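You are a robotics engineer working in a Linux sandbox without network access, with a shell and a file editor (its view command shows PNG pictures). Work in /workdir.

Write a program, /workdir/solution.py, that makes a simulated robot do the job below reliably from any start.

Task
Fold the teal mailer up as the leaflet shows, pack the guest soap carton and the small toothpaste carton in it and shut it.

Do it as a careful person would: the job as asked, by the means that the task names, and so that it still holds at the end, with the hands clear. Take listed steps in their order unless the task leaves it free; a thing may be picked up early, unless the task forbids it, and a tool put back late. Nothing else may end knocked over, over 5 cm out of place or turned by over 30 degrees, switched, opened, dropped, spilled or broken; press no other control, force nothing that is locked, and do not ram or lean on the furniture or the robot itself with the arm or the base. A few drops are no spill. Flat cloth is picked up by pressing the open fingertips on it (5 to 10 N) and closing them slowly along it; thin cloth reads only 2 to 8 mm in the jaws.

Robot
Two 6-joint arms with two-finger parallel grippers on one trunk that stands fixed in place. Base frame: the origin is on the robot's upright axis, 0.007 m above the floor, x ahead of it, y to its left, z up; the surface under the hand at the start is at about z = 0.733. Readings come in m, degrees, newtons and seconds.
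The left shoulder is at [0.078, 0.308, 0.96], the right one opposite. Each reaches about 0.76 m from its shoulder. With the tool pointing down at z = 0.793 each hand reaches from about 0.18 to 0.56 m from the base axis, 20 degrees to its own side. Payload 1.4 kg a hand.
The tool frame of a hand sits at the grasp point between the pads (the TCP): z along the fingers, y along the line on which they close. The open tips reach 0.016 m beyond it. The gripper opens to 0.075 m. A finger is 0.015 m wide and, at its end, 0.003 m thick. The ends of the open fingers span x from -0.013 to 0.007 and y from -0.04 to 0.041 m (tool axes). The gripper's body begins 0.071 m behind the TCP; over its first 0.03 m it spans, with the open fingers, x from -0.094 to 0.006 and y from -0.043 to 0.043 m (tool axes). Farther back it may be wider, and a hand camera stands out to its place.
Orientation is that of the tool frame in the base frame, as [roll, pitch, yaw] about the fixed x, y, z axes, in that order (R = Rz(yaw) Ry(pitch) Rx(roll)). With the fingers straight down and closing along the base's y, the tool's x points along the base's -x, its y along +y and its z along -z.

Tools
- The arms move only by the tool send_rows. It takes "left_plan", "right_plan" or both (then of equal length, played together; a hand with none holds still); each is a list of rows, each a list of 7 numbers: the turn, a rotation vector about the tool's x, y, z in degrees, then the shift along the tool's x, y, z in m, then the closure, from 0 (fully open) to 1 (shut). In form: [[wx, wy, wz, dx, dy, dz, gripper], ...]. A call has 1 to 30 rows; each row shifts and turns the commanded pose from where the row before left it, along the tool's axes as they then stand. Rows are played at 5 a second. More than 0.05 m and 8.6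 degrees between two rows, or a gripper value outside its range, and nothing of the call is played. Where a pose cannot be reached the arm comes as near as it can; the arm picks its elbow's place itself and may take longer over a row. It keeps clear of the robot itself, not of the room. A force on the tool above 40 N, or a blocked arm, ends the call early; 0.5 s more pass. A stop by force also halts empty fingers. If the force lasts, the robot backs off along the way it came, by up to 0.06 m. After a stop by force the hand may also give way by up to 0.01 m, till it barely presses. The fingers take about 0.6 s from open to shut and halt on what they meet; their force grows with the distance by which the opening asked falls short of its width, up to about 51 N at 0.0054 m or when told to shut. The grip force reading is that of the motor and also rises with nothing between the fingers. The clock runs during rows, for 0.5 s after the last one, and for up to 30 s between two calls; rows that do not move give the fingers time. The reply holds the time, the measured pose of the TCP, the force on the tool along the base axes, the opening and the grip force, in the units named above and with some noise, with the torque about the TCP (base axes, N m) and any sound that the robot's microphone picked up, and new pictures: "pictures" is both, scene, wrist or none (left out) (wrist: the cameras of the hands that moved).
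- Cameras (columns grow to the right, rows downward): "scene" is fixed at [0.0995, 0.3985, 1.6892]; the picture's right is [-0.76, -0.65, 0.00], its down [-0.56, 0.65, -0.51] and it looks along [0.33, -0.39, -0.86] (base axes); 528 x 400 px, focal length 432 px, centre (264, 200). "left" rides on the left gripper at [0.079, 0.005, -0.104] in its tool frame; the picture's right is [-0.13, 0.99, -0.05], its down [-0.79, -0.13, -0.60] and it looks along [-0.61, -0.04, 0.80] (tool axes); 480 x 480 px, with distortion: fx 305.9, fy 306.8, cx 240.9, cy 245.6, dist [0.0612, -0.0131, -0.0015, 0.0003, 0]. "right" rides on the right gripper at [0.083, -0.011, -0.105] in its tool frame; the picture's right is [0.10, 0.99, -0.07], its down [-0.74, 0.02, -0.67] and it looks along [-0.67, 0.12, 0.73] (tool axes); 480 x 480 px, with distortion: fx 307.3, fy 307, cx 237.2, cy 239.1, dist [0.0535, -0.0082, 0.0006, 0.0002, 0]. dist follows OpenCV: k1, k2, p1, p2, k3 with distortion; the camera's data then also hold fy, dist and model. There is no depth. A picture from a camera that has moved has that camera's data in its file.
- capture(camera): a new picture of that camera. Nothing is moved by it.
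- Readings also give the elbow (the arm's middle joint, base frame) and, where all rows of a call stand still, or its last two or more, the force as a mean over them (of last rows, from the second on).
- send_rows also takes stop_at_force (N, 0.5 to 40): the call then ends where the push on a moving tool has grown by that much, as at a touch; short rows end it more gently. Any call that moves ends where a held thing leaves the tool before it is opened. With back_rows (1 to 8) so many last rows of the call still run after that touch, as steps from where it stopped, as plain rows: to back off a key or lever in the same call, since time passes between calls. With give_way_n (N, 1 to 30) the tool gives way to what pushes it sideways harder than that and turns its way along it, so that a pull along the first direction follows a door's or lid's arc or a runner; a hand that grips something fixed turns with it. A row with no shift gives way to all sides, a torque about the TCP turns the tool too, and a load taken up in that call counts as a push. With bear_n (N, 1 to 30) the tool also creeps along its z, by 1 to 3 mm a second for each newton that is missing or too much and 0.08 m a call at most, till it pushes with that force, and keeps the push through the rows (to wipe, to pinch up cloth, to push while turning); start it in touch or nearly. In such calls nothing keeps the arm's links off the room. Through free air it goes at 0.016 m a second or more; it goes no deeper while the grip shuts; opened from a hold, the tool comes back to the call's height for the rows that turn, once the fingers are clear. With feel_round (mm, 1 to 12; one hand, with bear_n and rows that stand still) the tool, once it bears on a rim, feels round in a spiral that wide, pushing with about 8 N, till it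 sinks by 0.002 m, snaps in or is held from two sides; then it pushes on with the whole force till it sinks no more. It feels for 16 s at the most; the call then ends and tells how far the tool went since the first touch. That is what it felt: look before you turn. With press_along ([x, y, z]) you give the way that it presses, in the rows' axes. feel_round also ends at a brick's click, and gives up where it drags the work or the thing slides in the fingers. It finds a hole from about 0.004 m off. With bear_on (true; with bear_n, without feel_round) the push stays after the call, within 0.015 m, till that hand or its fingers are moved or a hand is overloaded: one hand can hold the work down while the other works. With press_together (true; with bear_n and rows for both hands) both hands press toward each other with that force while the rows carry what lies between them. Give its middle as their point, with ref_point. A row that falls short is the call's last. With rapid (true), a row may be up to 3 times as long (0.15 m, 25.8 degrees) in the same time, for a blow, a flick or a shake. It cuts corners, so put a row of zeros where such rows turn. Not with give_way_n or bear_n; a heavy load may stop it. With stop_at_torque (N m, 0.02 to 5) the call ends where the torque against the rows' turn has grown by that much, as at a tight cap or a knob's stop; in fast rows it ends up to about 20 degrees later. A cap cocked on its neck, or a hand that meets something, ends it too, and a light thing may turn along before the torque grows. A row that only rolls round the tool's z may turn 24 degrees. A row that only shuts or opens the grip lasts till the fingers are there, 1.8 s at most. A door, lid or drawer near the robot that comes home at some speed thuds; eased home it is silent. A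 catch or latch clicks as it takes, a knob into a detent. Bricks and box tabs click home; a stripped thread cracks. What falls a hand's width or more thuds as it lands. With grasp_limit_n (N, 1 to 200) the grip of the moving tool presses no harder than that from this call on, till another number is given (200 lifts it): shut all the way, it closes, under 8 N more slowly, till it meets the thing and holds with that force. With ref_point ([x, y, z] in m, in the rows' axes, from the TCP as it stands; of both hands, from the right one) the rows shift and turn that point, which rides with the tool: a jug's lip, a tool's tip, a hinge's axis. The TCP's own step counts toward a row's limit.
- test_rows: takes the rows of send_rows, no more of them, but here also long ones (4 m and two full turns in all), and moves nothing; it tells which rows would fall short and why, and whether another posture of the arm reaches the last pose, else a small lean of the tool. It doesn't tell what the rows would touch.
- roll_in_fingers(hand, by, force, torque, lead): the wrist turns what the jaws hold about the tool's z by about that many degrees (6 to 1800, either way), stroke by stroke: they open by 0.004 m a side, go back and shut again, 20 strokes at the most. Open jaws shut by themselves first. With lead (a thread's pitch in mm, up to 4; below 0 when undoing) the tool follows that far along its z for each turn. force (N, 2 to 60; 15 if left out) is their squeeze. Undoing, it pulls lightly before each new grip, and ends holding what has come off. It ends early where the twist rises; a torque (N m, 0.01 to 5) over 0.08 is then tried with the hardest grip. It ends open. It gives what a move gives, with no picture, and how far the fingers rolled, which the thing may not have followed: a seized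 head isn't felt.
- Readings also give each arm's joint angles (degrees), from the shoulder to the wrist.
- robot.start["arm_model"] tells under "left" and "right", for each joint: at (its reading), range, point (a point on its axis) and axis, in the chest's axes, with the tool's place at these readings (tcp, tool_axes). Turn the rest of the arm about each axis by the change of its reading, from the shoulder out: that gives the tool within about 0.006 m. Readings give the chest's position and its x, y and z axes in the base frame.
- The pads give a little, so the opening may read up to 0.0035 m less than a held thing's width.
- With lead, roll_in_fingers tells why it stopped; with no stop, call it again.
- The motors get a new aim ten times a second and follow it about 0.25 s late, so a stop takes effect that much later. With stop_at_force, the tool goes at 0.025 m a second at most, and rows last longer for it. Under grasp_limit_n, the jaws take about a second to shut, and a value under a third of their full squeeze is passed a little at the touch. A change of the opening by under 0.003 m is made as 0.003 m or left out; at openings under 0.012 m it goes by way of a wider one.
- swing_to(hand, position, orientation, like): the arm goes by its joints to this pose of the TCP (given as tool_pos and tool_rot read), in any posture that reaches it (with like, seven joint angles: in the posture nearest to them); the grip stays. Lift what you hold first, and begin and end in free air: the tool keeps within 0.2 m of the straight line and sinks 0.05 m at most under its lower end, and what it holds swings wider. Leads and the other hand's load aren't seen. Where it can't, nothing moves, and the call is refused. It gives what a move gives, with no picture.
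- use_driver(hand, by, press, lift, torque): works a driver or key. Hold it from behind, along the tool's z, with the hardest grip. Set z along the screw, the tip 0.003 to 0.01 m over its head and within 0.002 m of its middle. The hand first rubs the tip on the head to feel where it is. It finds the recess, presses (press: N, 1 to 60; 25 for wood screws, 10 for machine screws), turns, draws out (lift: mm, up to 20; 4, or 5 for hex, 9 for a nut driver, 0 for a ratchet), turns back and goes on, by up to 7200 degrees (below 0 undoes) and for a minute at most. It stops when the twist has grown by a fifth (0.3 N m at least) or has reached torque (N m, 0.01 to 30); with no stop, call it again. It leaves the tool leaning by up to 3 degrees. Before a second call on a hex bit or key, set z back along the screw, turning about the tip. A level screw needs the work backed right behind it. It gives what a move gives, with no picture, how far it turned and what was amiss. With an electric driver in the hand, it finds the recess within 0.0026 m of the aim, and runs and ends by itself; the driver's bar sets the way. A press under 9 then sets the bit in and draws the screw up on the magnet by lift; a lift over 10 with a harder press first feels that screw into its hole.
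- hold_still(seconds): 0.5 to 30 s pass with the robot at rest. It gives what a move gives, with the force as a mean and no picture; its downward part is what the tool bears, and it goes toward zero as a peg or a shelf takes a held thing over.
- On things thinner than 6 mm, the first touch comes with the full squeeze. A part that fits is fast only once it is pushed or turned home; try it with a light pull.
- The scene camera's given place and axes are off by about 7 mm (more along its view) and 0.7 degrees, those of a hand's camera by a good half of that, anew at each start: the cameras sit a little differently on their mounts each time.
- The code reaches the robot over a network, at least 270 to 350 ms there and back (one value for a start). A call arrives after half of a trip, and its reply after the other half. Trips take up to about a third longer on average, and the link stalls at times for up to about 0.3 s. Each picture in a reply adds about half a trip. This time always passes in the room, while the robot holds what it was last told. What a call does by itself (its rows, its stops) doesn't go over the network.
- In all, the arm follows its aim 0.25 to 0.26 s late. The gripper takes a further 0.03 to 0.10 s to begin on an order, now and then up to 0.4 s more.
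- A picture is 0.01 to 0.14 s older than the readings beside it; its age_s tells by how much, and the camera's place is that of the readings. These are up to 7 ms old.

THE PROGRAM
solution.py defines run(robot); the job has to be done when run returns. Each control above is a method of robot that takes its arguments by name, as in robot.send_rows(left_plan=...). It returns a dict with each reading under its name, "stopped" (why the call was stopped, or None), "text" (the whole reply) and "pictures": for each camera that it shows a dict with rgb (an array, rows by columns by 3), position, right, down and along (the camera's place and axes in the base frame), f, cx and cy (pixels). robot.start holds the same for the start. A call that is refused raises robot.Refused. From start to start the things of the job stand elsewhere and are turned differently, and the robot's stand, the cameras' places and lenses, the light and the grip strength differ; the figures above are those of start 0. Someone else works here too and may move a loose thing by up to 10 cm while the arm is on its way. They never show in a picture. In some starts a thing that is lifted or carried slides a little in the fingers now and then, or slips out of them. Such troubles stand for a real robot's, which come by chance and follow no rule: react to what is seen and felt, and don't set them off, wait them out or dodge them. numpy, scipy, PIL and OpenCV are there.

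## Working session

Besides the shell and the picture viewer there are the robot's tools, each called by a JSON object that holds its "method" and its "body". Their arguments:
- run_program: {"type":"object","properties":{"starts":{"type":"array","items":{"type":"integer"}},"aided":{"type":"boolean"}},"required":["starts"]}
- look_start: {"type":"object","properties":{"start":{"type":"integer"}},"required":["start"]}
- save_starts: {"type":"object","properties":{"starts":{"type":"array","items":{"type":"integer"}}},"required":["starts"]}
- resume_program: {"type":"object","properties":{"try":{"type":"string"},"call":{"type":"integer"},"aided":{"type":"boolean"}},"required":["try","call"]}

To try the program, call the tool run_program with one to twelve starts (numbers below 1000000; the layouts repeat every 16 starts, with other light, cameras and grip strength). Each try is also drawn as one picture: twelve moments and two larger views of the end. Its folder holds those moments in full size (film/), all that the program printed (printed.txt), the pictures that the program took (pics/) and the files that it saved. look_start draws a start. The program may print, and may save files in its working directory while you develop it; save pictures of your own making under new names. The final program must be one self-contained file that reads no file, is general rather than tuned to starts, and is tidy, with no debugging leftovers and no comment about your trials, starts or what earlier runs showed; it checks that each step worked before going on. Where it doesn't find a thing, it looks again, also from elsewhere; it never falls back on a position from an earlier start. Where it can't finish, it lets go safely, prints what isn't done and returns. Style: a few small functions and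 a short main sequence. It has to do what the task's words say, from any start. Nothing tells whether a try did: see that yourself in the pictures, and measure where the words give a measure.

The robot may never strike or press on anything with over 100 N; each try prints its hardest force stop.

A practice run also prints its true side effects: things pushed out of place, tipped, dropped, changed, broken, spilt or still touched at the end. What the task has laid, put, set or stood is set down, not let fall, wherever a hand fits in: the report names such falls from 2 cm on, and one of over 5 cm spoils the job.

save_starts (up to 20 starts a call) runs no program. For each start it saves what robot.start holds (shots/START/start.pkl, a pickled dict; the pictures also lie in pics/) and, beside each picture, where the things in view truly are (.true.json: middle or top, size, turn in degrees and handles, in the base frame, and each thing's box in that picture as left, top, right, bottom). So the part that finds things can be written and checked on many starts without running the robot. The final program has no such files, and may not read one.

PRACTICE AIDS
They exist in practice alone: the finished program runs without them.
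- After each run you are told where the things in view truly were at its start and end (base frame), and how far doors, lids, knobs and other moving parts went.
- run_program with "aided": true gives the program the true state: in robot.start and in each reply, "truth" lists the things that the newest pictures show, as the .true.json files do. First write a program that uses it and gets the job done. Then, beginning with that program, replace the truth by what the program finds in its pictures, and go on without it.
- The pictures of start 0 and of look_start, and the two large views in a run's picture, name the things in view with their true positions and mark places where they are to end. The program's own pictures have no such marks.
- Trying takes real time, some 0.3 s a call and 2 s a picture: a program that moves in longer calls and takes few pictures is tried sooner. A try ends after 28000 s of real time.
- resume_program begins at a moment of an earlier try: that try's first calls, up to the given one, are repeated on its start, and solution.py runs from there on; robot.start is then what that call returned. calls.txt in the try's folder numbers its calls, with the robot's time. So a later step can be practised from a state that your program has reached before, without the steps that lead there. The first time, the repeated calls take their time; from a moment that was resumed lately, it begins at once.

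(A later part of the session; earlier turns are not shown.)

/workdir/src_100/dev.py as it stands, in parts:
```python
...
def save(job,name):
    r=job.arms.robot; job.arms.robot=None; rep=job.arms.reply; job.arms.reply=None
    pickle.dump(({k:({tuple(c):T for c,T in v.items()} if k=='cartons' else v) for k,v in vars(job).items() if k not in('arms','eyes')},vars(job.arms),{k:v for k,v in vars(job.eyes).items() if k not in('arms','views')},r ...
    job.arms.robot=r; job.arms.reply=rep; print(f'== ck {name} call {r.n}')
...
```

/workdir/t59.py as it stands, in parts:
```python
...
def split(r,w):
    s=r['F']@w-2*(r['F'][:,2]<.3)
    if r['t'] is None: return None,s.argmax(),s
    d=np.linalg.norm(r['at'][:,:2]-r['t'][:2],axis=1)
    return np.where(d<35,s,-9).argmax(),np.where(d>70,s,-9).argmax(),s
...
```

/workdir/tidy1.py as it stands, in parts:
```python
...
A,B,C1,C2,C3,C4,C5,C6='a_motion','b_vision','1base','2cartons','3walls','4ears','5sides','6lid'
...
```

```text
truly, at the start (base frame, m): teal mailer middle [0.437, -0.099, 0.737], turned -102.0 degrees; guest soap carton middle [0.53, 0.239, 0.745], turned 87.0 degrees; teal mailer inside top [0.441, -0.099, 0.738], turned -102.0 degrees; small toothpaste carton middle [0.558, -0.36, 0.745], turned -51.0 degrees; teal mailer left front ear middle [0.376, 0.032, 0.737], turned to -0.0 degrees (shut 90.0, open 0.0); teal mailer left wall top middle [0.47, 0.058, 0.737], turned to 0.0 degrees (shut 90.0, open 0.0); teal mailer left inner wall middle [0.477, 0.091, 0.737], turned to 0.0 degrees (shut 90.0, open 0.0); teal mailer left outer wall middle [0.462, 0.024, 0.737], turned to -0.0 degrees (shut 90.0, open 0.0); teal mailer front wall middle [0.351, -0.08, 0.737], turned to 0.0 degrees (shut 90.0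, open 0.0); teal mailer left back ear middle [0.545, -0.004, 0.737], turned to 0.0 degrees (shut 90.0, open 0.0); teal mailer right inner wall middle [0.397, -0.289, 0.737], turned to 0.0 degrees (shut 90.0, open 0.0); teal mailer back wall middle [0.523, -0.117, 0.737], turned to -0.0 degrees (shut 90.0, open 0.0); teal mailer right front ear middle [0.328, -0.193, 0.737], turned to -0.0 degrees (shut 90.0, open 0.0); teal mailer right wall top middle [0.404, -0.255, 0.737], turned to 0.0 degrees (shut 90.0, open 0.0); teal mailer left lid wing middle [0.629, -0.032, 0.737], turned to 0.0 degrees (shut 90.0, open 0.0); teal mailer right outer wall middle [0.411, -0.221, 0.737], turned to -0.0 degrees (shut 90.0, open 0.0)
truly, at the end (base frame, m): teal mailer middle [0.441, -0.011, 0.737], turned -100.0 degrees; teal mailer right wall top middle [0.425, -0.1, 0.801], turned to 82.0 degrees (shut 90.0, open 0.0); teal mailer left wall top middle [0.456, 0.077, 0.8], turned to 84.3 degrees (shut 90.0, open 0.0); teal mailer right outer wall middle [0.425, -0.104, 0.769], turned to 89.6 degrees (shut 90.0, open 0.0); teal mailer left outer wall middle [0.457, 0.081, 0.769], turned to 89.6 degrees (shut 90.0, open 0.0); teal mailer left inner wall middle [0.455, 0.074, 0.77], turned to 95.0 degrees (shut 90.0, open 0.0); teal mailer front wall middle [0.385, -0.002, 0.768], turned to 89.3 degrees (shut 90.0, open 0.0); teal mailer lid middle [0.441, -0.012, 0.798], turned to 91.3 degrees (shut 90.0, open 0.0)
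truly, parts that move: teal mailer left front ear turns from 90 (shut) to 0 (open) degrees: -0 at the start, -22.8 to 164.1 on the way, 89.5 at the end; teal mailer left wall top turns from 90 (shut) to 0 (open) degrees: 0 at the start, 0 to 99.6 on the way, 84.3 at the end; teal mailer left inner wall turns from 90 (shut) to 0 (open) degrees: 0 at the start, 0 to 107.1 on the way, 95 at the end; teal mailer left outer wall turns from 90 (shut) to 0 (open) degrees: -0 at the start, -0 to 90.4 on the way, 89.6 at the end; teal mailer front wall turns from 90 (shut) to 0 (open) degrees: 0 at the start, 0 to 146.2 on the way, 89.3 at the end; teal mailer left back ear turns from 90 (shut) to 0 (open) degrees: 0 at the start, -16.8 to 153.4 on the way, 89.5 at the end; teal mailer right inner wall turns from 90 (shut) to 0 (open) degrees: 0 at the start, 0 to 108.5 on the way, 97.3 at the end; teal mailer back wall turns from 90 (shut) to 0 (open) degrees: -0 at the start, -0 to 143.8 on the way, 91.1 at the end
The mailer is folded, packed and shut.

start 2013: the program ran to its end; ended at 987 s after 444 calls; force stops 0; side effects: none; picture: runs/101_start2013/film.png
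truly, at the start (base frame, m): teal mailer middle [0.405, -0.054, 0.738], turned -95.0 degrees; guest soap carton middle [0.573, 0.145, 0.746], turned 154.0 degrees; teal mailer inside top [0.409, -0.055, 0.74], turned -95.0 degrees; small toothpaste carton middle [0.376, -0.484, 0.746], turned -82.0 degrees; teal mailer right front ear middle [0.308, -0.161, 0.738], turned to -0.0 degrees (shut 90.0, open 0.0); teal mailer right wall top middle [0.39, -0.214, 0.738], turned to 0.0 degrees (shut 90.0, open 0.0); teal mailer right outer wall middle [0.393, -0.179, 0.738], turned to -0.0 degrees (shut 90.0, open 0.0); teal mailer right inner wall middle [0.387, -0.248, 0.738], turned to 0.0 degrees (shut 90.0, open 0.0); teal mailer right back ear middle [0.48, -0.177, 0.738], turned to 0.0 degrees (shut 90.0, open 0.0); teal mailer front wall middle [0.317, -0.046, 0.738], turned to 0.0 degrees (shut 90.0, open 0.0); teal mailer back wall middle [0.493, -0.063, 0.738], turned to -0.0 degrees (shut 90.0, open 0.0); teal mailer right lid wing middle [0.569, -0.175, 0.738], turned to 0.0 degrees (shut 90.0, open 0.0); teal mailer left front ear middle [0.329, 0.068, 0.738], turned to -0.0 degrees (shut 90.0, open 0.0); teal mailer lid middle [0.579, -0.071, 0.738], turned to -0.0 degrees (shut 90.0, open 0.0); teal mailer left outer wall middle [0.416, 0.07, 0.738], turned to -0.0 degrees (shut 90.0, open 0.0); teal mailer left inner wall middle [0.423, 0.139, 0.738], turned to 0.0 degrees (shut 90.0, open 0.0)
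truly, at the end (base frame, m): teal mailer middle [0.412, 0.0, 0.738], turned -89.0 degrees; teal mailer right wall top middle [0.413, -0.091, 0.802], turned to 83.9 degrees (shut 90.0, open 0.0); teal mailer left wall top middle [0.411, 0.09, 0.801], turned to 93.7 degrees (shut 90.0, open 0.0); teal mailer right outer wall middle [0.413, -0.094, 0.77], turned to 89.6 degrees (shut 90.0, open 0.0); teal mailer left outer wall middle [0.411, 0.093, 0.77], turned to 89.6 degrees (shut 90.0, open 0.0); teal mailer right inner wall middle [0.413, -0.087, 0.771], turned to 95.4 degrees (shut 90.0, open 0.0); teal mailer right lid wing middle [0.414, -0.077, 0.777], turned to 103.2 degrees (shut 90.0, open 0.0); teal mailer left lid wing middle [0.412, 0.076, 0.777], turned to 103.1 degrees (shut 90.0, open 0.0); teal mailer lid middle [0.413, 0.0, 0.799], turned to 91.5 degrees (shut 90.0, open 0.0); teal mailer front wall middle [0.355, -0.001, 0.77], turned to 89.4 degrees (shut 90.0, open 0.0); teal mailer back wall middle [0.468, 0.0, 0.77], turned to 90.9 degrees (shut 90.0, open 0.0)
truly, parts that move: teal mailer right front ear turns from 90 (shut) to 0 (open) degrees: -0 at the start, -23.3 to 165.1 on the way, 89.5 at the end; teal mailer right wall top turns from 90 (shut) to 0 (open) degrees: 0 at the start, 0 to 98.5 on the way, 83.9 at the end; teal mailer right outer wall turns from 90 (shut) to 0 (open) degrees: -0 at the start, -0 to 90.4 on the way, 89.6 at the end; teal mailer right inner wall turns from 90 (shut) to 0 (open) degrees: 0 at the start, 0 to 106.1 on the way, 95.4 at the end; teal mailer right back ear turns from 90 (shut) to 0 (open) degrees: 0 at the start, -15.9 to 152.3 on the way, 89.5 at the end; teal mailer front wall turns from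 90 (shut) to 0 (open) degrees: 0 at the start, 0 to 146.4 on the way, 89.4 at the end; teal mailer back wall turns from 90 (shut) to 0 (open) degrees: -0 at the start, -0 to 143.5 on the way, 90.9 at the end; teal mailer right lid wing turns from 90 (shut) to 0 (open) degrees: 0 at the start, -1.2 to 172 on the way, 103.2 at the end
The mailer is folded, packed and shut.

start 2014: the program ran to its end; ended at 1108 s after 492 calls; force stops 0; side effects: none; picture: runs/101_start2014/film.png
truly, at the start (base frame, m): teal mailer middle [0.328, -0.065, 0.746], turned -102.0 degrees; guest soap carton middle [0.439, 0.204, 0.754], turned -42.0 degrees; teal mailer inside top [0.332, -0.066, 0.748], turned -102.0 degrees; small toothpaste carton middle [0.293, -0.365, 0.754], turned 135.0 degrees; teal mailer right inner wall middle [0.287, -0.255, 0.746], turned to 0.0 degrees (shut 90.0, open 0.0); teal mailer right wall top middle [0.295, -0.221, 0.746], turned to 0.0 degrees (shut 90.0, open 0.0); teal mailer right outer wall middle [0.302, -0.187, 0.746], turned to -0.0 degrees (shut 90.0, open 0.0); teal mailer right back ear middle [0.389, -0.195, 0.746], turned to 0.0 degrees (shut 90.0, open 0.0); teal mailer right front ear middle [0.219, -0.159, 0.746], turned to -0.0 degrees (shut 90.0, open 0.0); teal mailer right lid wing middle [0.477, -0.204, 0.746], turned to 0.0 degrees (shut 90.0, open 0.0); teal mailer back wall middle [0.414, -0.083, 0.746], turned to -0.0 degrees (shut 90.0, open 0.0); teal mailer front wall middle [0.242, -0.047, 0.746], turned to 0.0 degrees (shut 90.0, open 0.0); teal mailer lid middle [0.498, -0.101, 0.746], turned to -0.0 degrees (shut 90.0, open 0.0); teal mailer tuck flap middle [0.579, -0.118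, 0.746], turned to -0.0 degrees (shut 90.0, open 0.0); teal mailer left back ear middle [0.436, 0.03, 0.746], turned to 0.0 degrees (shut 90.0, open 0.0); teal mailer left outer wall middle [0.354, 0.058, 0.746], turned to -0.0 degrees (shut 90.0, open 0.0)
truly, at the end (base frame, m): teal mailer middle [0.416, 0.025, 0.746], turned -82.0 degrees; teal mailer left wall top middle [0.404, 0.114, 0.809], turned to 85.3 degrees (shut 90.0, open 0.0); teal mailer left outer wall middle [0.404, 0.118, 0.778], turned to 89.6 degrees (shut 90.0, open 0.0); teal mailer left lid wing middle [0.407, 0.101, 0.784], turned to 103.1 degrees (shut 90.0, open 0.0); teal mailer right wall top middle [0.428, -0.064, 0.81], turned to 83.2 degrees (shut 90.0, open 0.0); teal mailer right outer wall middle [0.429, -0.068, 0.778], turned to 89.6 degrees (shut 90.0, open 0.0); teal mailer right inner wall middle [0.428, -0.061, 0.779], turned to 96.1 degrees (shut 90.0, open 0.0); teal mailer right lid wing middle [0.427, -0.051, 0.784], turned to 103.2 degrees (shut 90.0, open 0.0); teal mailer lid middle [0.417, 0.025, 0.807], turned to 91.3 degrees (shut 90.0, open 0.0); teal mailer front wall middle [0.36, 0.017, 0.777], turned to 89.3 degrees (shut 90.0, open 0.0); teal mailer back wall middle [0.472, 0.032, 0.778], turned to 91.1 degrees (shut 90.0, open 0.0)
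truly, parts that move: teal mailer right inner wall turns from 90 (shut) to 0 (open) degrees: 0 at the start, 0 to 108.2 on the way, 96.1 at the end; teal mailer right wall top turns from 90 (shut) to 0 (open) degrees: 0 at the start, 0 to 99.3 on the way, 83.2 at the end; teal mailer right outer wall turns from 90 (shut) to 0 (open) degrees: -0 at the start, -0 to 90.4 on the way, 89.6 at the end; teal mailer right back ear turns from 90 (shut) to 0 (open) degrees: 0 at the start, -16 to 153.7 on the way, 89.5 at the end; teal mailer right front ear turns from 90 (shut) to 0 (open) degrees: -0 at the start, -23.6 to 163.6 on the way, 89.5 at the end; teal mailer right lid wing turns from 90 (shut) to 0 (open) degrees: 0 at the start, -1.3 to 172 on the way, 103.2 at the end; teal mailer back wall turns from 90 (shut) to 0 (open) degrees: -0 at the start, -0 to 143.5 on the way, 91.1 at the end; teal mailer front wall turns from 90 (shut) to 0 (open) degrees: 0 at the start, 0 to 146.5 on the way, 89.3 at the end
The mailer is folded, packed and shut.

start 2015: the program ran to its end; ended at 995 s after 444 calls; force stops 0; side effects: none; picture: runs/101_start2015/film.png
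truly, at the start (base frame, m): teal mailer middle [0.446, -0.034, 0.746], turned -134.0 degrees; guest soap carton middle [0.571, 0.289, 0.753], turned 164.0 degrees; teal mailer inside top [0.449, -0.037, 0.747], turned -134.0 degrees; small toothpaste carton middle [0.435, -0.338, 0.754], turned 107.0 degrees; teal mailer right inner wall middle [0.311, -0.173, 0.746], turned to 0.0 degrees (shut 90.0, open 0.0); teal mailer right wall top middle [0.334, -0.149, 0.746], turned to 0.0 degrees (shut 90.0, open 0.0); teal mailer right outer wall middle [0.359, -0.124, 0.746], turned to -0.0 degrees (shut 90.0, open 0.0); teal mailer right front ear middle [0.304, -0.056, 0.746], turned to -0.0 degrees (shut 90.0, open 0.0); teal mailer right back ear middle [0.428, -0.177, 0.746], turned to 0.0 degrees (shut 90.0, open 0.0); teal mailer front wall middle [0.383, 0.027, 0.746], turned to 0.0 degrees (shut 90.0, open 0.0); teal mailer right lid wing middle [0.498, -0.231, 0.746], turned to 0.0 degrees (shut 90.0, open 0.0); teal mailer back wall middle [0.509, -0.095, 0.746], turned to -0.0 degrees (shut 90.0, open 0.0); teal mailer lid middle [0.571, -0.155, 0.746], turned to -0.0 degrees (shut 90.0, open 0.0); teal mailer left front ear middle [0.464, 0.109, 0.746], turned to -0.0 degrees (shut 90.0, open 0.0); teal mailer left outer wall middle [0.533, 0.056, 0.746], turned to -0.0 degrees (shut 90.0, open 0.0); teal mailer left back ear middle [0.588, -0.012, 0.746], turned to 0.0 degrees (shut 90.0, open 0.0)
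truly, at the end (base frame, m): teal mailer middle [0.444, 0.01, 0.746], turned -88.0 degrees; teal mailer left wall top middle [0.442, 0.1, 0.809], turned to 93.8 degrees (shut 90.0, open 0.0); teal mailer left outer wall middle [0.441, 0.104, 0.778], turned to 89.6 degrees (shut 90.0, open 0.0); teal mailer right wall top middle [0.446, -0.08, 0.809], turned to 81.7 degrees (shut 90.0, open 0.0); teal mailer left lid wing middle [0.443, 0.087, 0.784], turned to 103.2 degrees (shut 90.0, open 0.0); teal mailer right outer wall middle [0.446, -0.083, 0.778], turned to 89.6 degrees (shut 90.0, open 0.0); teal mailer right inner wall middle [0.446, -0.076, 0.779], turned to 97.5 degrees (shut 90.0, open 0.0); teal mailer lid middle [0.444, 0.01, 0.807], turned to 91.3 degrees (shut 90.0, open 0.0); teal mailer front wall middle [0.387, 0.009, 0.777], turned to 89.3 degrees (shut 90.0, open 0.0); teal mailer back wall middle [0.5, 0.012, 0.778], turned to 91.1 degrees (shut 90.0, open 0.0)
truly, parts that move: teal mailer right inner wall turns from 90 (shut) to 0 (open) degrees: 0 at the start, 0 to 108.5 on the way, 97.5 at the end; teal mailer right wall top turns from 90 (shut) to 0 (open) degrees: 0 at the start, 0 to 98.9 on the way, 81.7 at the end; teal mailer right outer wall turns from 90 (shut) to 0 (open) degrees: -0 at the start, -0 to 90.4 on the way, 89.6 at the end; teal mailer right front ear turns from 90 (shut) to 0 (open) degrees: -0 at the start, -27.8 to 162.8 on the way, 89.5 at the end; teal mailer right back ear turns from 90 (shut) to 0 (open) degrees: 0 at the start, -0.8 to 152.7 on the way, 89.5 at the end; teal mailer front wall turns from 90 (shut) to 0 (open) degrees: 0 at the start, 0 to 148.2 on the way, 89.3 at the end; teal mailer right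 lid wing turns from 90 (shut) to 0 (open) degrees: 0 at the start, -0.5 to 172 on the way, 103.2 at the end; teal mailer back wall turns from 90 (shut) to 0 (open) degrees: -0 at the start, -0 to 143.2 on the way, 91.1 at the end
The mailer is folded, packed and shut.

start 2016: the program ran to its end; ended at 971 s after 449 calls; force stops 0; side effects: none; picture: runs/101_start2016/film.png
truly, at the start (base frame, m): teal mailer middle [0.444, -0.121, 0.735], turned -132.0 degrees; guest soap carton middle [0.484, 0.201, 0.742], turned -151.0 degrees; teal mailer inside top [0.447, -0.124, 0.736], turned -132.0 degrees; small toothpaste carton middle [0.358, -0.4, 0.743], turned -116.0 degrees; teal mailer right inner wall middle [0.316, -0.266, 0.735], turned to 0.0 degrees (shut 90.0, open 0.0); teal mailer right wall top middle [0.338, -0.241, 0.735], turned to 0.0 degrees (shut 90.0, open 0.0); teal mailer right outer wall middle [0.362, -0.214, 0.735], turned to -0.0 degrees (shut 90.0, open 0.0); teal mailer right back ear middle [0.433, -0.264, 0.735], turned to 0.0 degrees (shut 90.0, open 0.0); teal mailer right lid wing middle [0.506, -0.316, 0.735], turned to 0.0 degrees (shut 90.0, open 0.0); teal mailer right front ear middle [0.303, -0.149, 0.735], turned to -0.0 degrees (shut 90.0, open 0.0); teal mailer back wall middle [0.51, -0.179, 0.735], turned to -0.0 degrees (shut 90.0, open 0.0); teal mailer lid middle [0.575, -0.237, 0.735], turned to -0.0 degrees (shut 90.0, open 0.0); teal mailer front wall middle [0.379, -0.063, 0.735], turned to 0.0 degrees (shut 90.0, open 0.0); teal mailer tuck flap middle [0.637, -0.291, 0.735], turned to -0.0 degrees (shut 90.0, open 0.0); teal mailer left back ear middle [0.586, -0.092, 0.735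], turned to 0.0 degrees (shut 90.0, open 0.0); teal mailer left outer wall middle [0.527, -0.027, 0.735], turned to -0.0 degrees (shut 90.0, open 0.0)
truly, at the end (base frame, m): teal mailer middle [0.438, 0.005, 0.735], turned -87.0 degrees; teal mailer right wall top middle [0.442, -0.086, 0.798], turned to 84.2 degrees (shut 90.0, open 0.0); teal mailer right outer wall middle [0.443, -0.089, 0.767], turned to 89.6 degrees (shut 90.0, open 0.0); teal mailer left wall top middle [0.434, 0.095, 0.798], turned to 89.7 degrees (shut 90.0, open 0.0); teal mailer right inner wall middle [0.442, -0.082, 0.768], turned to 95.2 degrees (shut 90.0, open 0.0); teal mailer left outer wall middle [0.434, 0.098, 0.767], turned to 89.6 degrees (shut 90.0, open 0.0); teal mailer lid middle [0.439, 0.005, 0.796], turned to 91.2 degrees (shut 90.0, open 0.0); teal mailer front wall middle [0.381, 0.002, 0.766], turned to 89.2 degrees (shut 90.0, open 0.0)
truly, parts that move: teal mailer right inner wall turns from 90 (shut) to 0 (open) degrees: 0 at the start, 0 to 107.7 on the way, 95.2 at the end; teal mailer right wall top turns from 90 (shut) to 0 (open) degrees: 0 at the start, 0 to 99 on the way, 84.2 at the end; teal mailer right outer wall turns from 90 (shut) to 0 (open) degrees: -0 at the start, -0 to 90.4 on the way, 89.6 at the end; teal mailer right back ear turns from 90 (shut) to 0 (open) degrees: 0 at the start, -0.7 to 153.9 on the way, 89.5 at the end; teal mailer right lid wing turns from 90 (shut) to 0 (open) degrees: 0 at the start, -0.4 to 172 on the way, 103.2 at the end; teal mailer right front ear turns from 90 (shut) to 0 (open) degrees: -0 at the start, -27.6 to 164.2 on the way, 89.5 at the end; teal mailer back wall turns from 90 (shut) to 0 (open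) degrees: -0 at the start, -0 to 142.5 on the way, 91.2 at the end; teal mailer lid turns from 90 (shut) to 0 (open) degrees: -0 at the start, -4.6 to 91.3 on the way, 91.2 at the end
The mailer is folded, packed and shut.

start 2017: the program ran to its end; ended at 956 s after 432 calls; force stops 0; side effects: none; picture: runs/101_start2017/film.png
truly, at the start (base frame, m): teal mailer middle [0.503, 0.091, 0.741], turned -8.0 degrees; guest soap carton middle [0.384, 0.393, 0.75], turned 153.0 degrees; teal mailer inside top [0.504, 0.095, 0.743], turned -8.0 degrees; small toothpaste carton middle [0.527, -0.141, 0.751], turned 20.0 degrees; teal mailer left lid wing middle [0.425, 0.28, 0.741], turned to 0.0 degrees (shut 90.0, open 0.0); teal mailer tuck flap middle [0.541, 0.346, 0.741], turned to -0.0 degrees (shut 90.0, open 0.0); teal mailer left back ear middle [0.402, 0.194, 0.741], turned to 0.0 degrees (shut 90.0, open 0.0); teal mailer lid middle [0.529, 0.264, 0.741], turned to -0.0 degrees (shut 90.0, open 0.0)
truly, at the end (base frame, m): teal mailer middle [0.443, 0.005, 0.742], turned -92.0 degrees; teal mailer left wall top middle [0.446, 0.095, 0.804], turned to 94.8 degrees (shut 90.0, open 0.0); teal mailer right wall top middle [0.441, -0.086, 0.805], turned to 83.4 degrees (shut 90.0, open 0.0); teal mailer left outer wall middle [0.446, 0.098, 0.773], turned to 89.6 degrees (shut 90.0, open 0.0); teal mailer right outer wall middle [0.44, -0.089, 0.773], turned to 89.6 degrees (shut 90.0, open 0.0); teal mailer right inner wall middle [0.441, -0.082, 0.774], turned to 95.9 degrees (shut 90.0, open 0.0); teal mailer front wall middle [0.386, 0.006, 0.773], turned to 89.2 degrees (shut 90.0, open 0.0); teal mailer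 lid middle [0.444, 0.005, 0.802], turned to 91.2 degrees (shut 90.0, open 0.0)
truly, parts that move: teal mailer left lid wing turns from 90 (shut) to 0 (open) degrees: 0 at the start, -1.1 to 172 on the way, 103.2 at the end; teal mailer tuck flap turns from 90 (shut) to 0 (open) degrees: -0 at the start, -0.5 to 131.6 on the way, 88.4 at the end; teal mailer left back ear turns from 90 (shut) to 0 (open) degrees: 0 at the start, -15.8 to 153.1 on the way, 89.5 at the end; teal mailer lid turns from 90 (shut) to 0 (open) degrees: -0 at the start, -3.8 to 91.2 on the way, 91.2 at the end; teal mailer left inner wall turns from 90 (shut) to 0 (open) degrees: 0 at the start, 0 to 106.8 on the way, 84.5 at the end; teal mailer left wall top turns from 90 (shut) to 0 (open) degrees: 0 at the start, 0 to 99.1 on the way, 94.8 at the end; teal mailer back wall turns from 90 (shut) to 0 (open) degrees: -0 at the start, -0 to 143.5 on the way, 91.2 at the end; teal mailer left outer wall turns from 90 (shut) to 0 (open) degrees: -0 at the start, -0 to 90.4 on the way, 89.6 at the end
The mailer is folded, packed and shut.
```

```bash
cd /workdir && ls runs/101_start2006 && ls runs/101_start2006/pics | tail -n 70 | grep png | tr '\n' ' '; echo; ls runs/101_start2006/film; cat runs/101_start2006/printed.txt; tail -n 130 runs/101_start2006/calls.txt | cut -c1-110 | head -40; cat mont.py; cmp solution.py solution_100.py && echo same
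```

```text
calls.txt
film
film.png
pics
printed.txt
solution.py
304_right.png 326_right.png 328_left.png 329_right.png 336_left.png 358_left.png 362_scene.png 363_left.png 364_right.png 368_left.png 376_scene.png 377_left.png 378_right.png 385_left.png 386_right.png 387_left.png 393_right.png 401_scene.png 402_left.png 403_right.png 410_left.png 411_right.png 412_right.png 415_scene.png 416_left.png 417_right.png 430_right.png 431_scene.png 444_left.png 445_scene.png 464_scene.png 465_left.png 466_right.png 487_left.png 488_right.png 
00_0s.png
01_41s.png
02_118s.png
03_176s.png
04_223s.png
05_307s.png
06_429s.png
07_564s.png
08_677s.png
09_759s.png
10_854s.png
11_986s.png
The mailer is folded, packed and shut.
320 667.3 s send_rows
321 667.6 s capture
322 670.3 s send_rows
323 672.1 s send_rows
324 676.9 s send_rows
325 677.2 s capture
326 677.7 s capture
327 678.1 s capture
328 683.5 s send_rows
329 689.1 s send_rows
330 690.4 s send_rows
331 690.7 s capture
332 696.3 s send_rows
333 700.3 s send_rows
334 705.0 s send_rows
335 710.6 s send_rows
336 716.2 s send_rows
337 717.4 s send_rows
338 717.7 s capture
339 718.2 s capture
340 718.7 s capture
341 721.4 s send_rows
342 724.4 s send_rows
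343 728.1 s send_rows
344 730.3 s send_rows
345 733.4 s send_rows
346 735.2 s send_rows
347 735.5 s capture
348 736.0 s capture
349 737.0 s capture
350 739.4 s send_rows
351 745.1 s send_rows
352 746.3 s send_rows
353 751.9 s send_rows
354 753.2 s send_rows
355 753.5 s capture
356 759.2 s send_rows
357 764.8 s send_rows
358 769.4 s send_rows
359 775.1 s send_rows
import sys,glob,os
from PIL import Image,ImageDraw
# usage: mont.py rundir cols size name...   (hand pictures are turned upright)
d=sys.argv[1]
if not os.path.isdir(d): d=sorted(glob.glob(f'runs/{d}*'))[-1] if d!='L' else sorted(glob.glob('runs/*'),key=lambda s:int(s[5:].split('_')[0]))[-1]
cols=int(sys.argv[2]); S=int(sys.argv[3]); fs=[]
for n in sys.argv[4:]: fs+=sorted(glob.glob(f'{d}/pics/{n}.png')) or sorted(glob.glob(f'{d}/{n}.png')) or sorted(glob.glob(f'{d}/{n}.jpg'))
rows=(len(fs)+cols-1)//cols
W=Image.new('RGB',(S*cols,S*rows))
for i,f in enumerate(fs):
    im=Image.open(f).convert('RGB')
    if 'pics/' in f and 'scene' not in f: im=im.rotate(180)
    im=im.point(lambda v:int(255*(v/255)**.65))
    im=im.resize((S,S*im.height//im.width),Image.LANCZOS); ImageDraw.Draw(im).text((3,3),os.path.basename(f),fill=(255,255,0))
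    W.paste(im,((i%cols)*S,(i//cols)*S))
W.save('v/a.png'); print(d,len(fs))
same
```

View /workdir/runs/101_start2017/film.png

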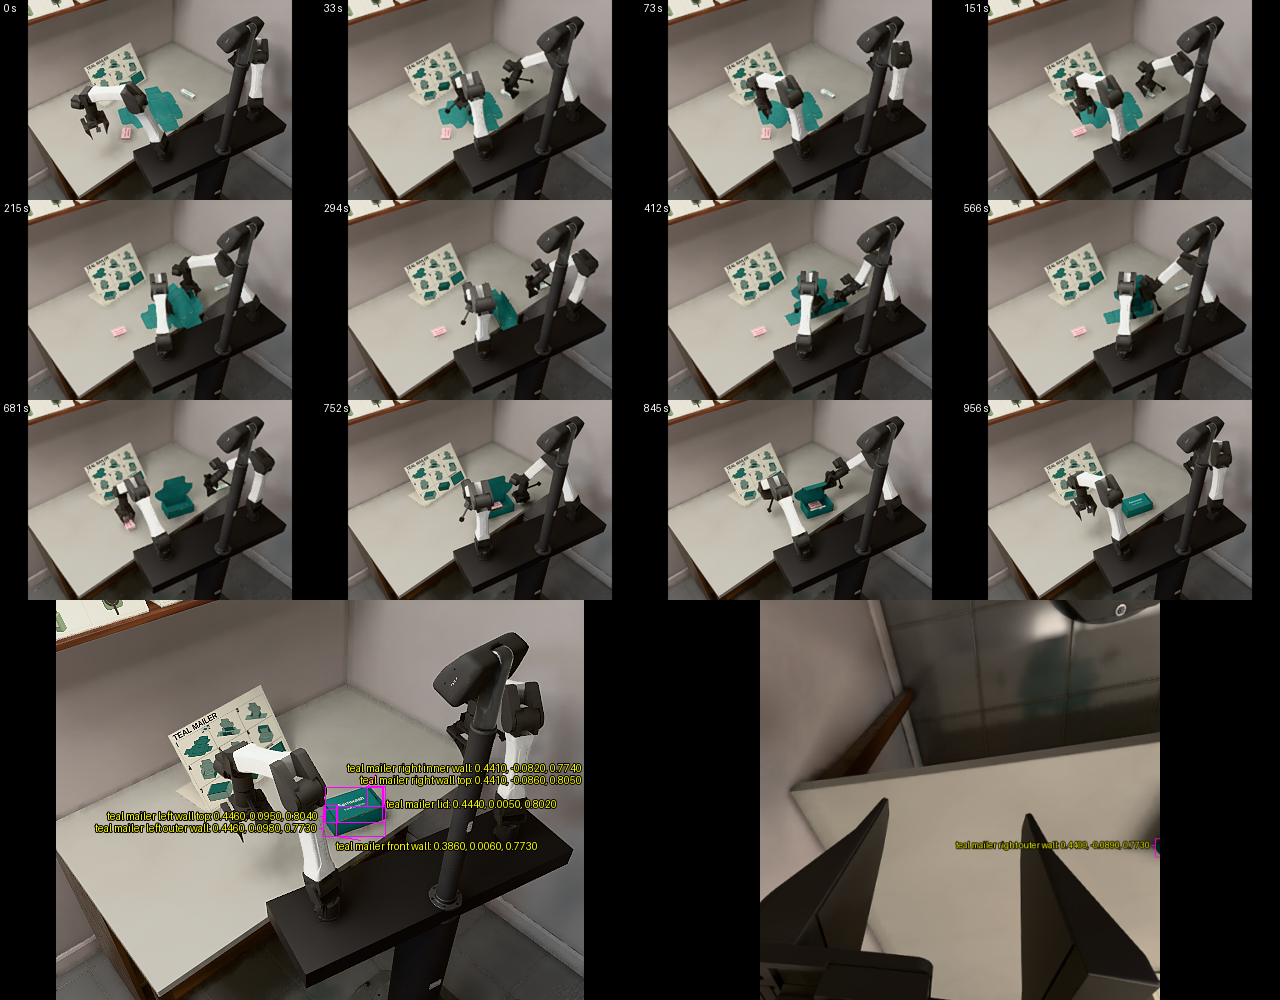

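```bash
cd /workdir && cat > endm.py <<'E'
import sys,glob,os
from PIL import Image,ImageDraw
ds=sorted(glob.glob('runs/'+sys.argv[1]))
S=300
A=Image.new('RGB',(S*4,S*((len(ds)+3)//4))); B=Image.new('RGB',(400*4,303*((len(ds)+3)//4)))
for i,d in enumerate(ds):
    fs=sorted(glob.glob(d+'/pics/*.png'))
    names=[os.path.basename(f)[:-4].split('_') for f in fs]
    k=max(j for j in range(2,len(fs)) if int(names[j][0])-int(names[j-2][0])==2 and [n[1] for n in names[j-2:j]]==['left','right'] and names[j][1]!='scene')
    im=Image.open(fs[k]).convert('RGB').rotate(180).point(lambda v:int(255*(v/255)**.7)).resize((S,S),Image.LANCZOS)
    ImageDraw.Draw(im).text((3,3),d[-4:]+' '+os.path.basename(fs[k]),fill=(255,255,0)); A.paste(im,(i%4*S,i//4*S))
    im=Image.open(sorted(glob.glob(d+'/film/*.png'))[-1]).convert('RGB').resize((400,303),Image.LANCZOS)
    ImageDraw.Draw(im).text((3,3),d[-4:],fill=(255,255,0)); B.paste(im,(i%4*400,i//4*303))
A.save('v/a.png'); B.save('v/b.png')
E
python3 endm.py '101_start*'
```

```text
(no output)
```

View /workdir/v/a.png

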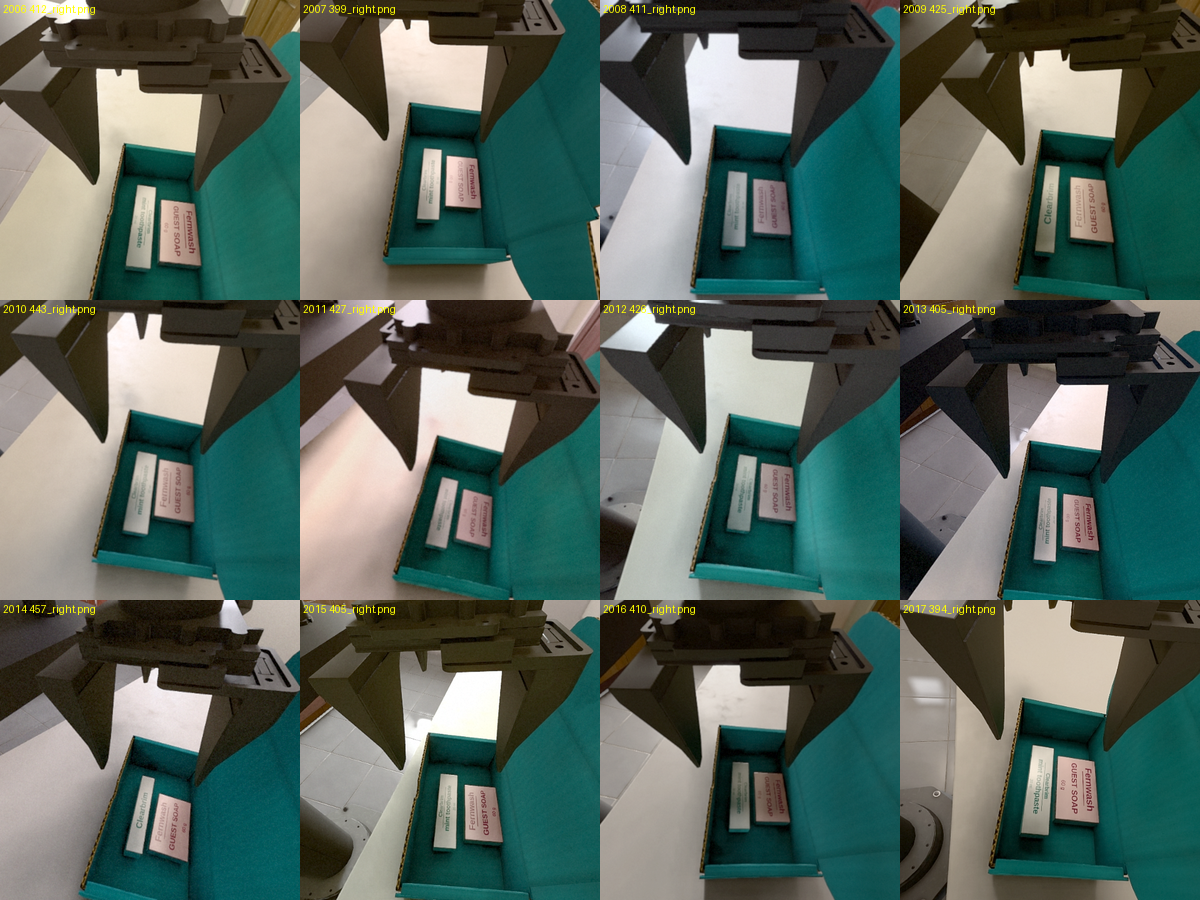

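View /workdir/v/b.png

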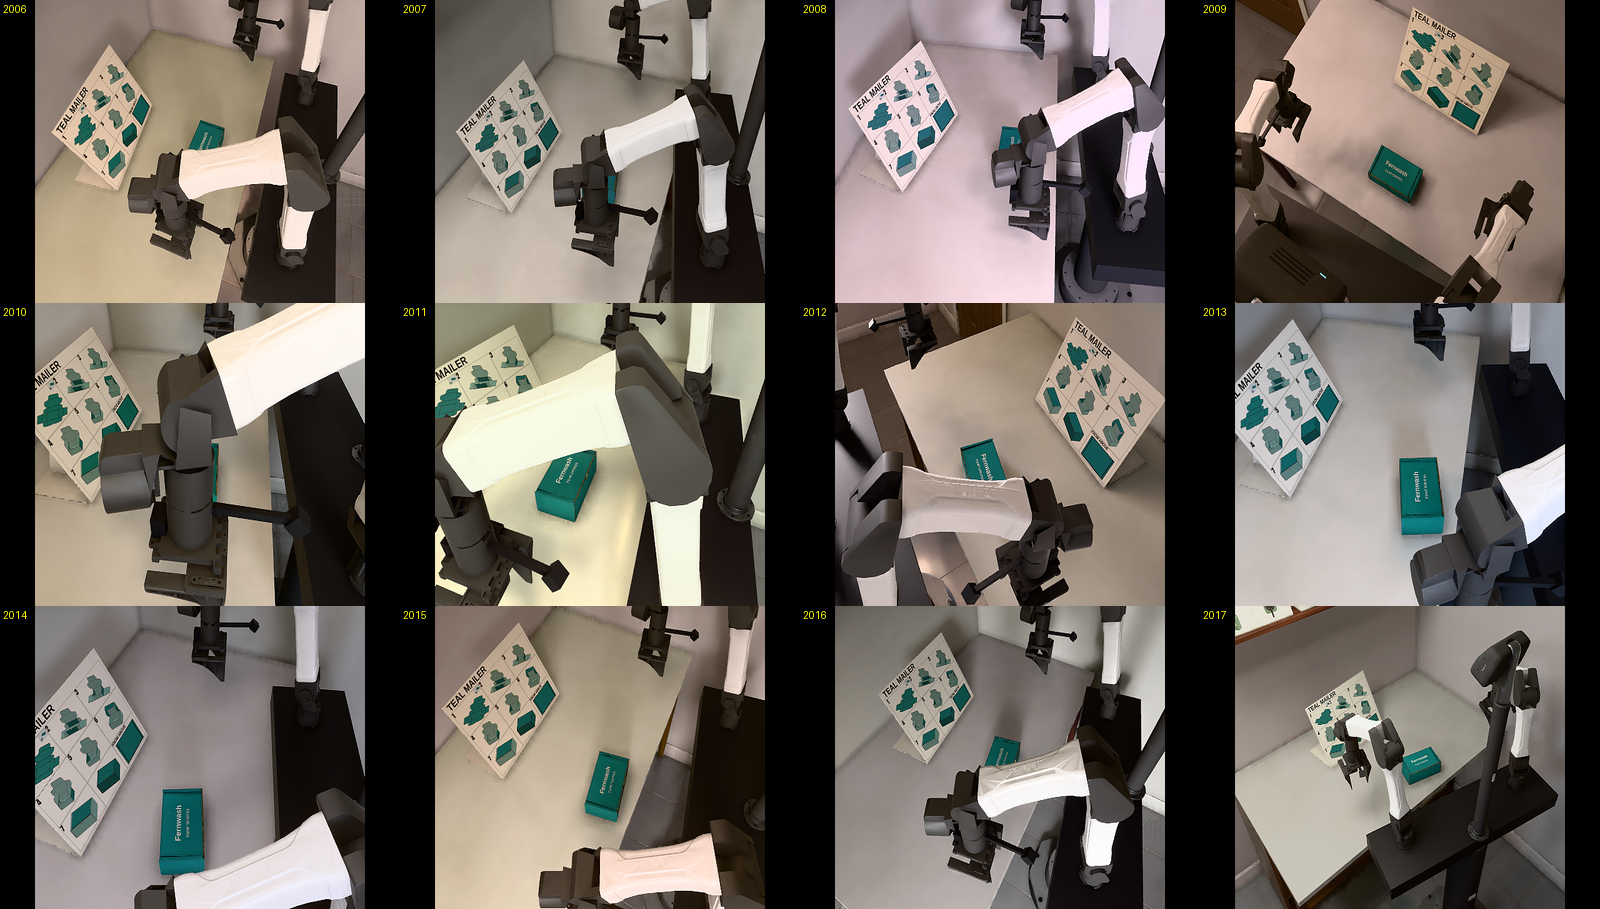

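```bash
cd /workdir && for s in 2009 2014; do ls runs/101_start$s/pics | grep png | tr '\n' ' ' | sed 's/.png//g'; echo; echo; done
```

```text
000_left 000_right 000_scene 004_scene 007_scene 008_left 009_right 011_scene 012_left 013_right 016_scene 017_left 018_right 021_scene 022_left 023_right 024_scene 025_left 026_right 030_left 031_right 034_left 035_right 037_left 038_right 041_left 042_right 044_left 045_right 048_left 049_right 052_left 060_left 064_left 065_right 068_left 069_right 071_left 072_right 074_left 075_right 078_left 079_right 081_left 082_right 085_left 103_scene 104_left 105_right 106_scene 107_left 108_right 111_scene 112_left 113_right 114_scene 115_left 116_right 119_scene 120_left 121_right 122_scene 123_left 124_right 126_right 127_scene 137_scene 138_left 139_right 176_scene 177_left 178_right 180_right 189_scene 190_left 191_right 193_right 201_scene 202_left 203_right 205_left 206_scene 207_left 208_right 211_right 232_left 233_right 234_left 235_right 251_left 252_right 253_left 254_right 260_right 263_left 285_left 286_right 287_left 288_right 304_left 305_right 306_left 307_right 310_left 311_right 319_right 341_right 343_left 344_right 351_left 373_left 377_scene 378_left 379_right 383_left 391_scene 392_left 393_right 400_left 401_right 402_left 407_right 414_scene 415_left 416_right 423_left 424_right 425_right 428_scene 429_left 430_right 443_right 444_scene 457_left 458_scene 477_scene 478_left 479_right 500_left 501_right 

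000_left 000_right 000_scene 004_scene 007_scene 008_left 009_right 011_scene 012_left 013_right 016_scene 017_left 018_right 021_scene 022_left 023_right 024_scene 025_left 026_right 030_left 031_right 034_left 035_right 037_left 038_right 041_left 042_right 044_left 045_right 048_left 049_right 052_left 069_right 089_scene 090_left 091_right 092_scene 093_left 094_right 098_scene 099_left 100_right 101_scene 102_left 103_right 106_scene 107_left 108_right 109_scene 110_left 111_right 113_right 114_scene 125_scene 126_left 127_right 165_scene 166_left 167_right 169_right 178_scene 179_left 180_right 182_right 190_scene 191_left 192_right 194_left 197_right 219_left 220_right 221_left 222_right 238_left 239_right 240_left 241_right 247_right 250_left 272_left 273_right 274_left 275_right 291_left 292_right 293_left 294_right 298_left 299_right 306_right 328_right 331_left 332_right 338_left 360_left 364_scene 365_left 366_right 370_left 378_scene 379_left 380_right 387_left 388_right 389_left 395_right 403_scene 404_left 405_right 411_left 412_right 413_right 419_left 420_right 422_left 423_right 425_left 426_right 429_left 430_right 432_left 433_right 435_left 436_right 440_right 446_scene 447_left 448_right 455_left 456_right 457_right 460_scene 461_left 462_right 474_right 475_scene 488_left 489_scene 508_scene 509_left 510_right 531_left 532_right 
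```

```bash
cd /workdir && python3 mont.py runs/101_start2009 4 330 052_left 060_left 085_left 082_right 407_right 416_right 424_right 414_scene && cp v/a.png v/b.png && python3 mont.py runs/101_start2014 4 330 395_right 405_right 413_right 420_right 423_right 440_right 448_right 457_right
```

```text
runs/101_start2009 8
runs/101_start2014 8
```

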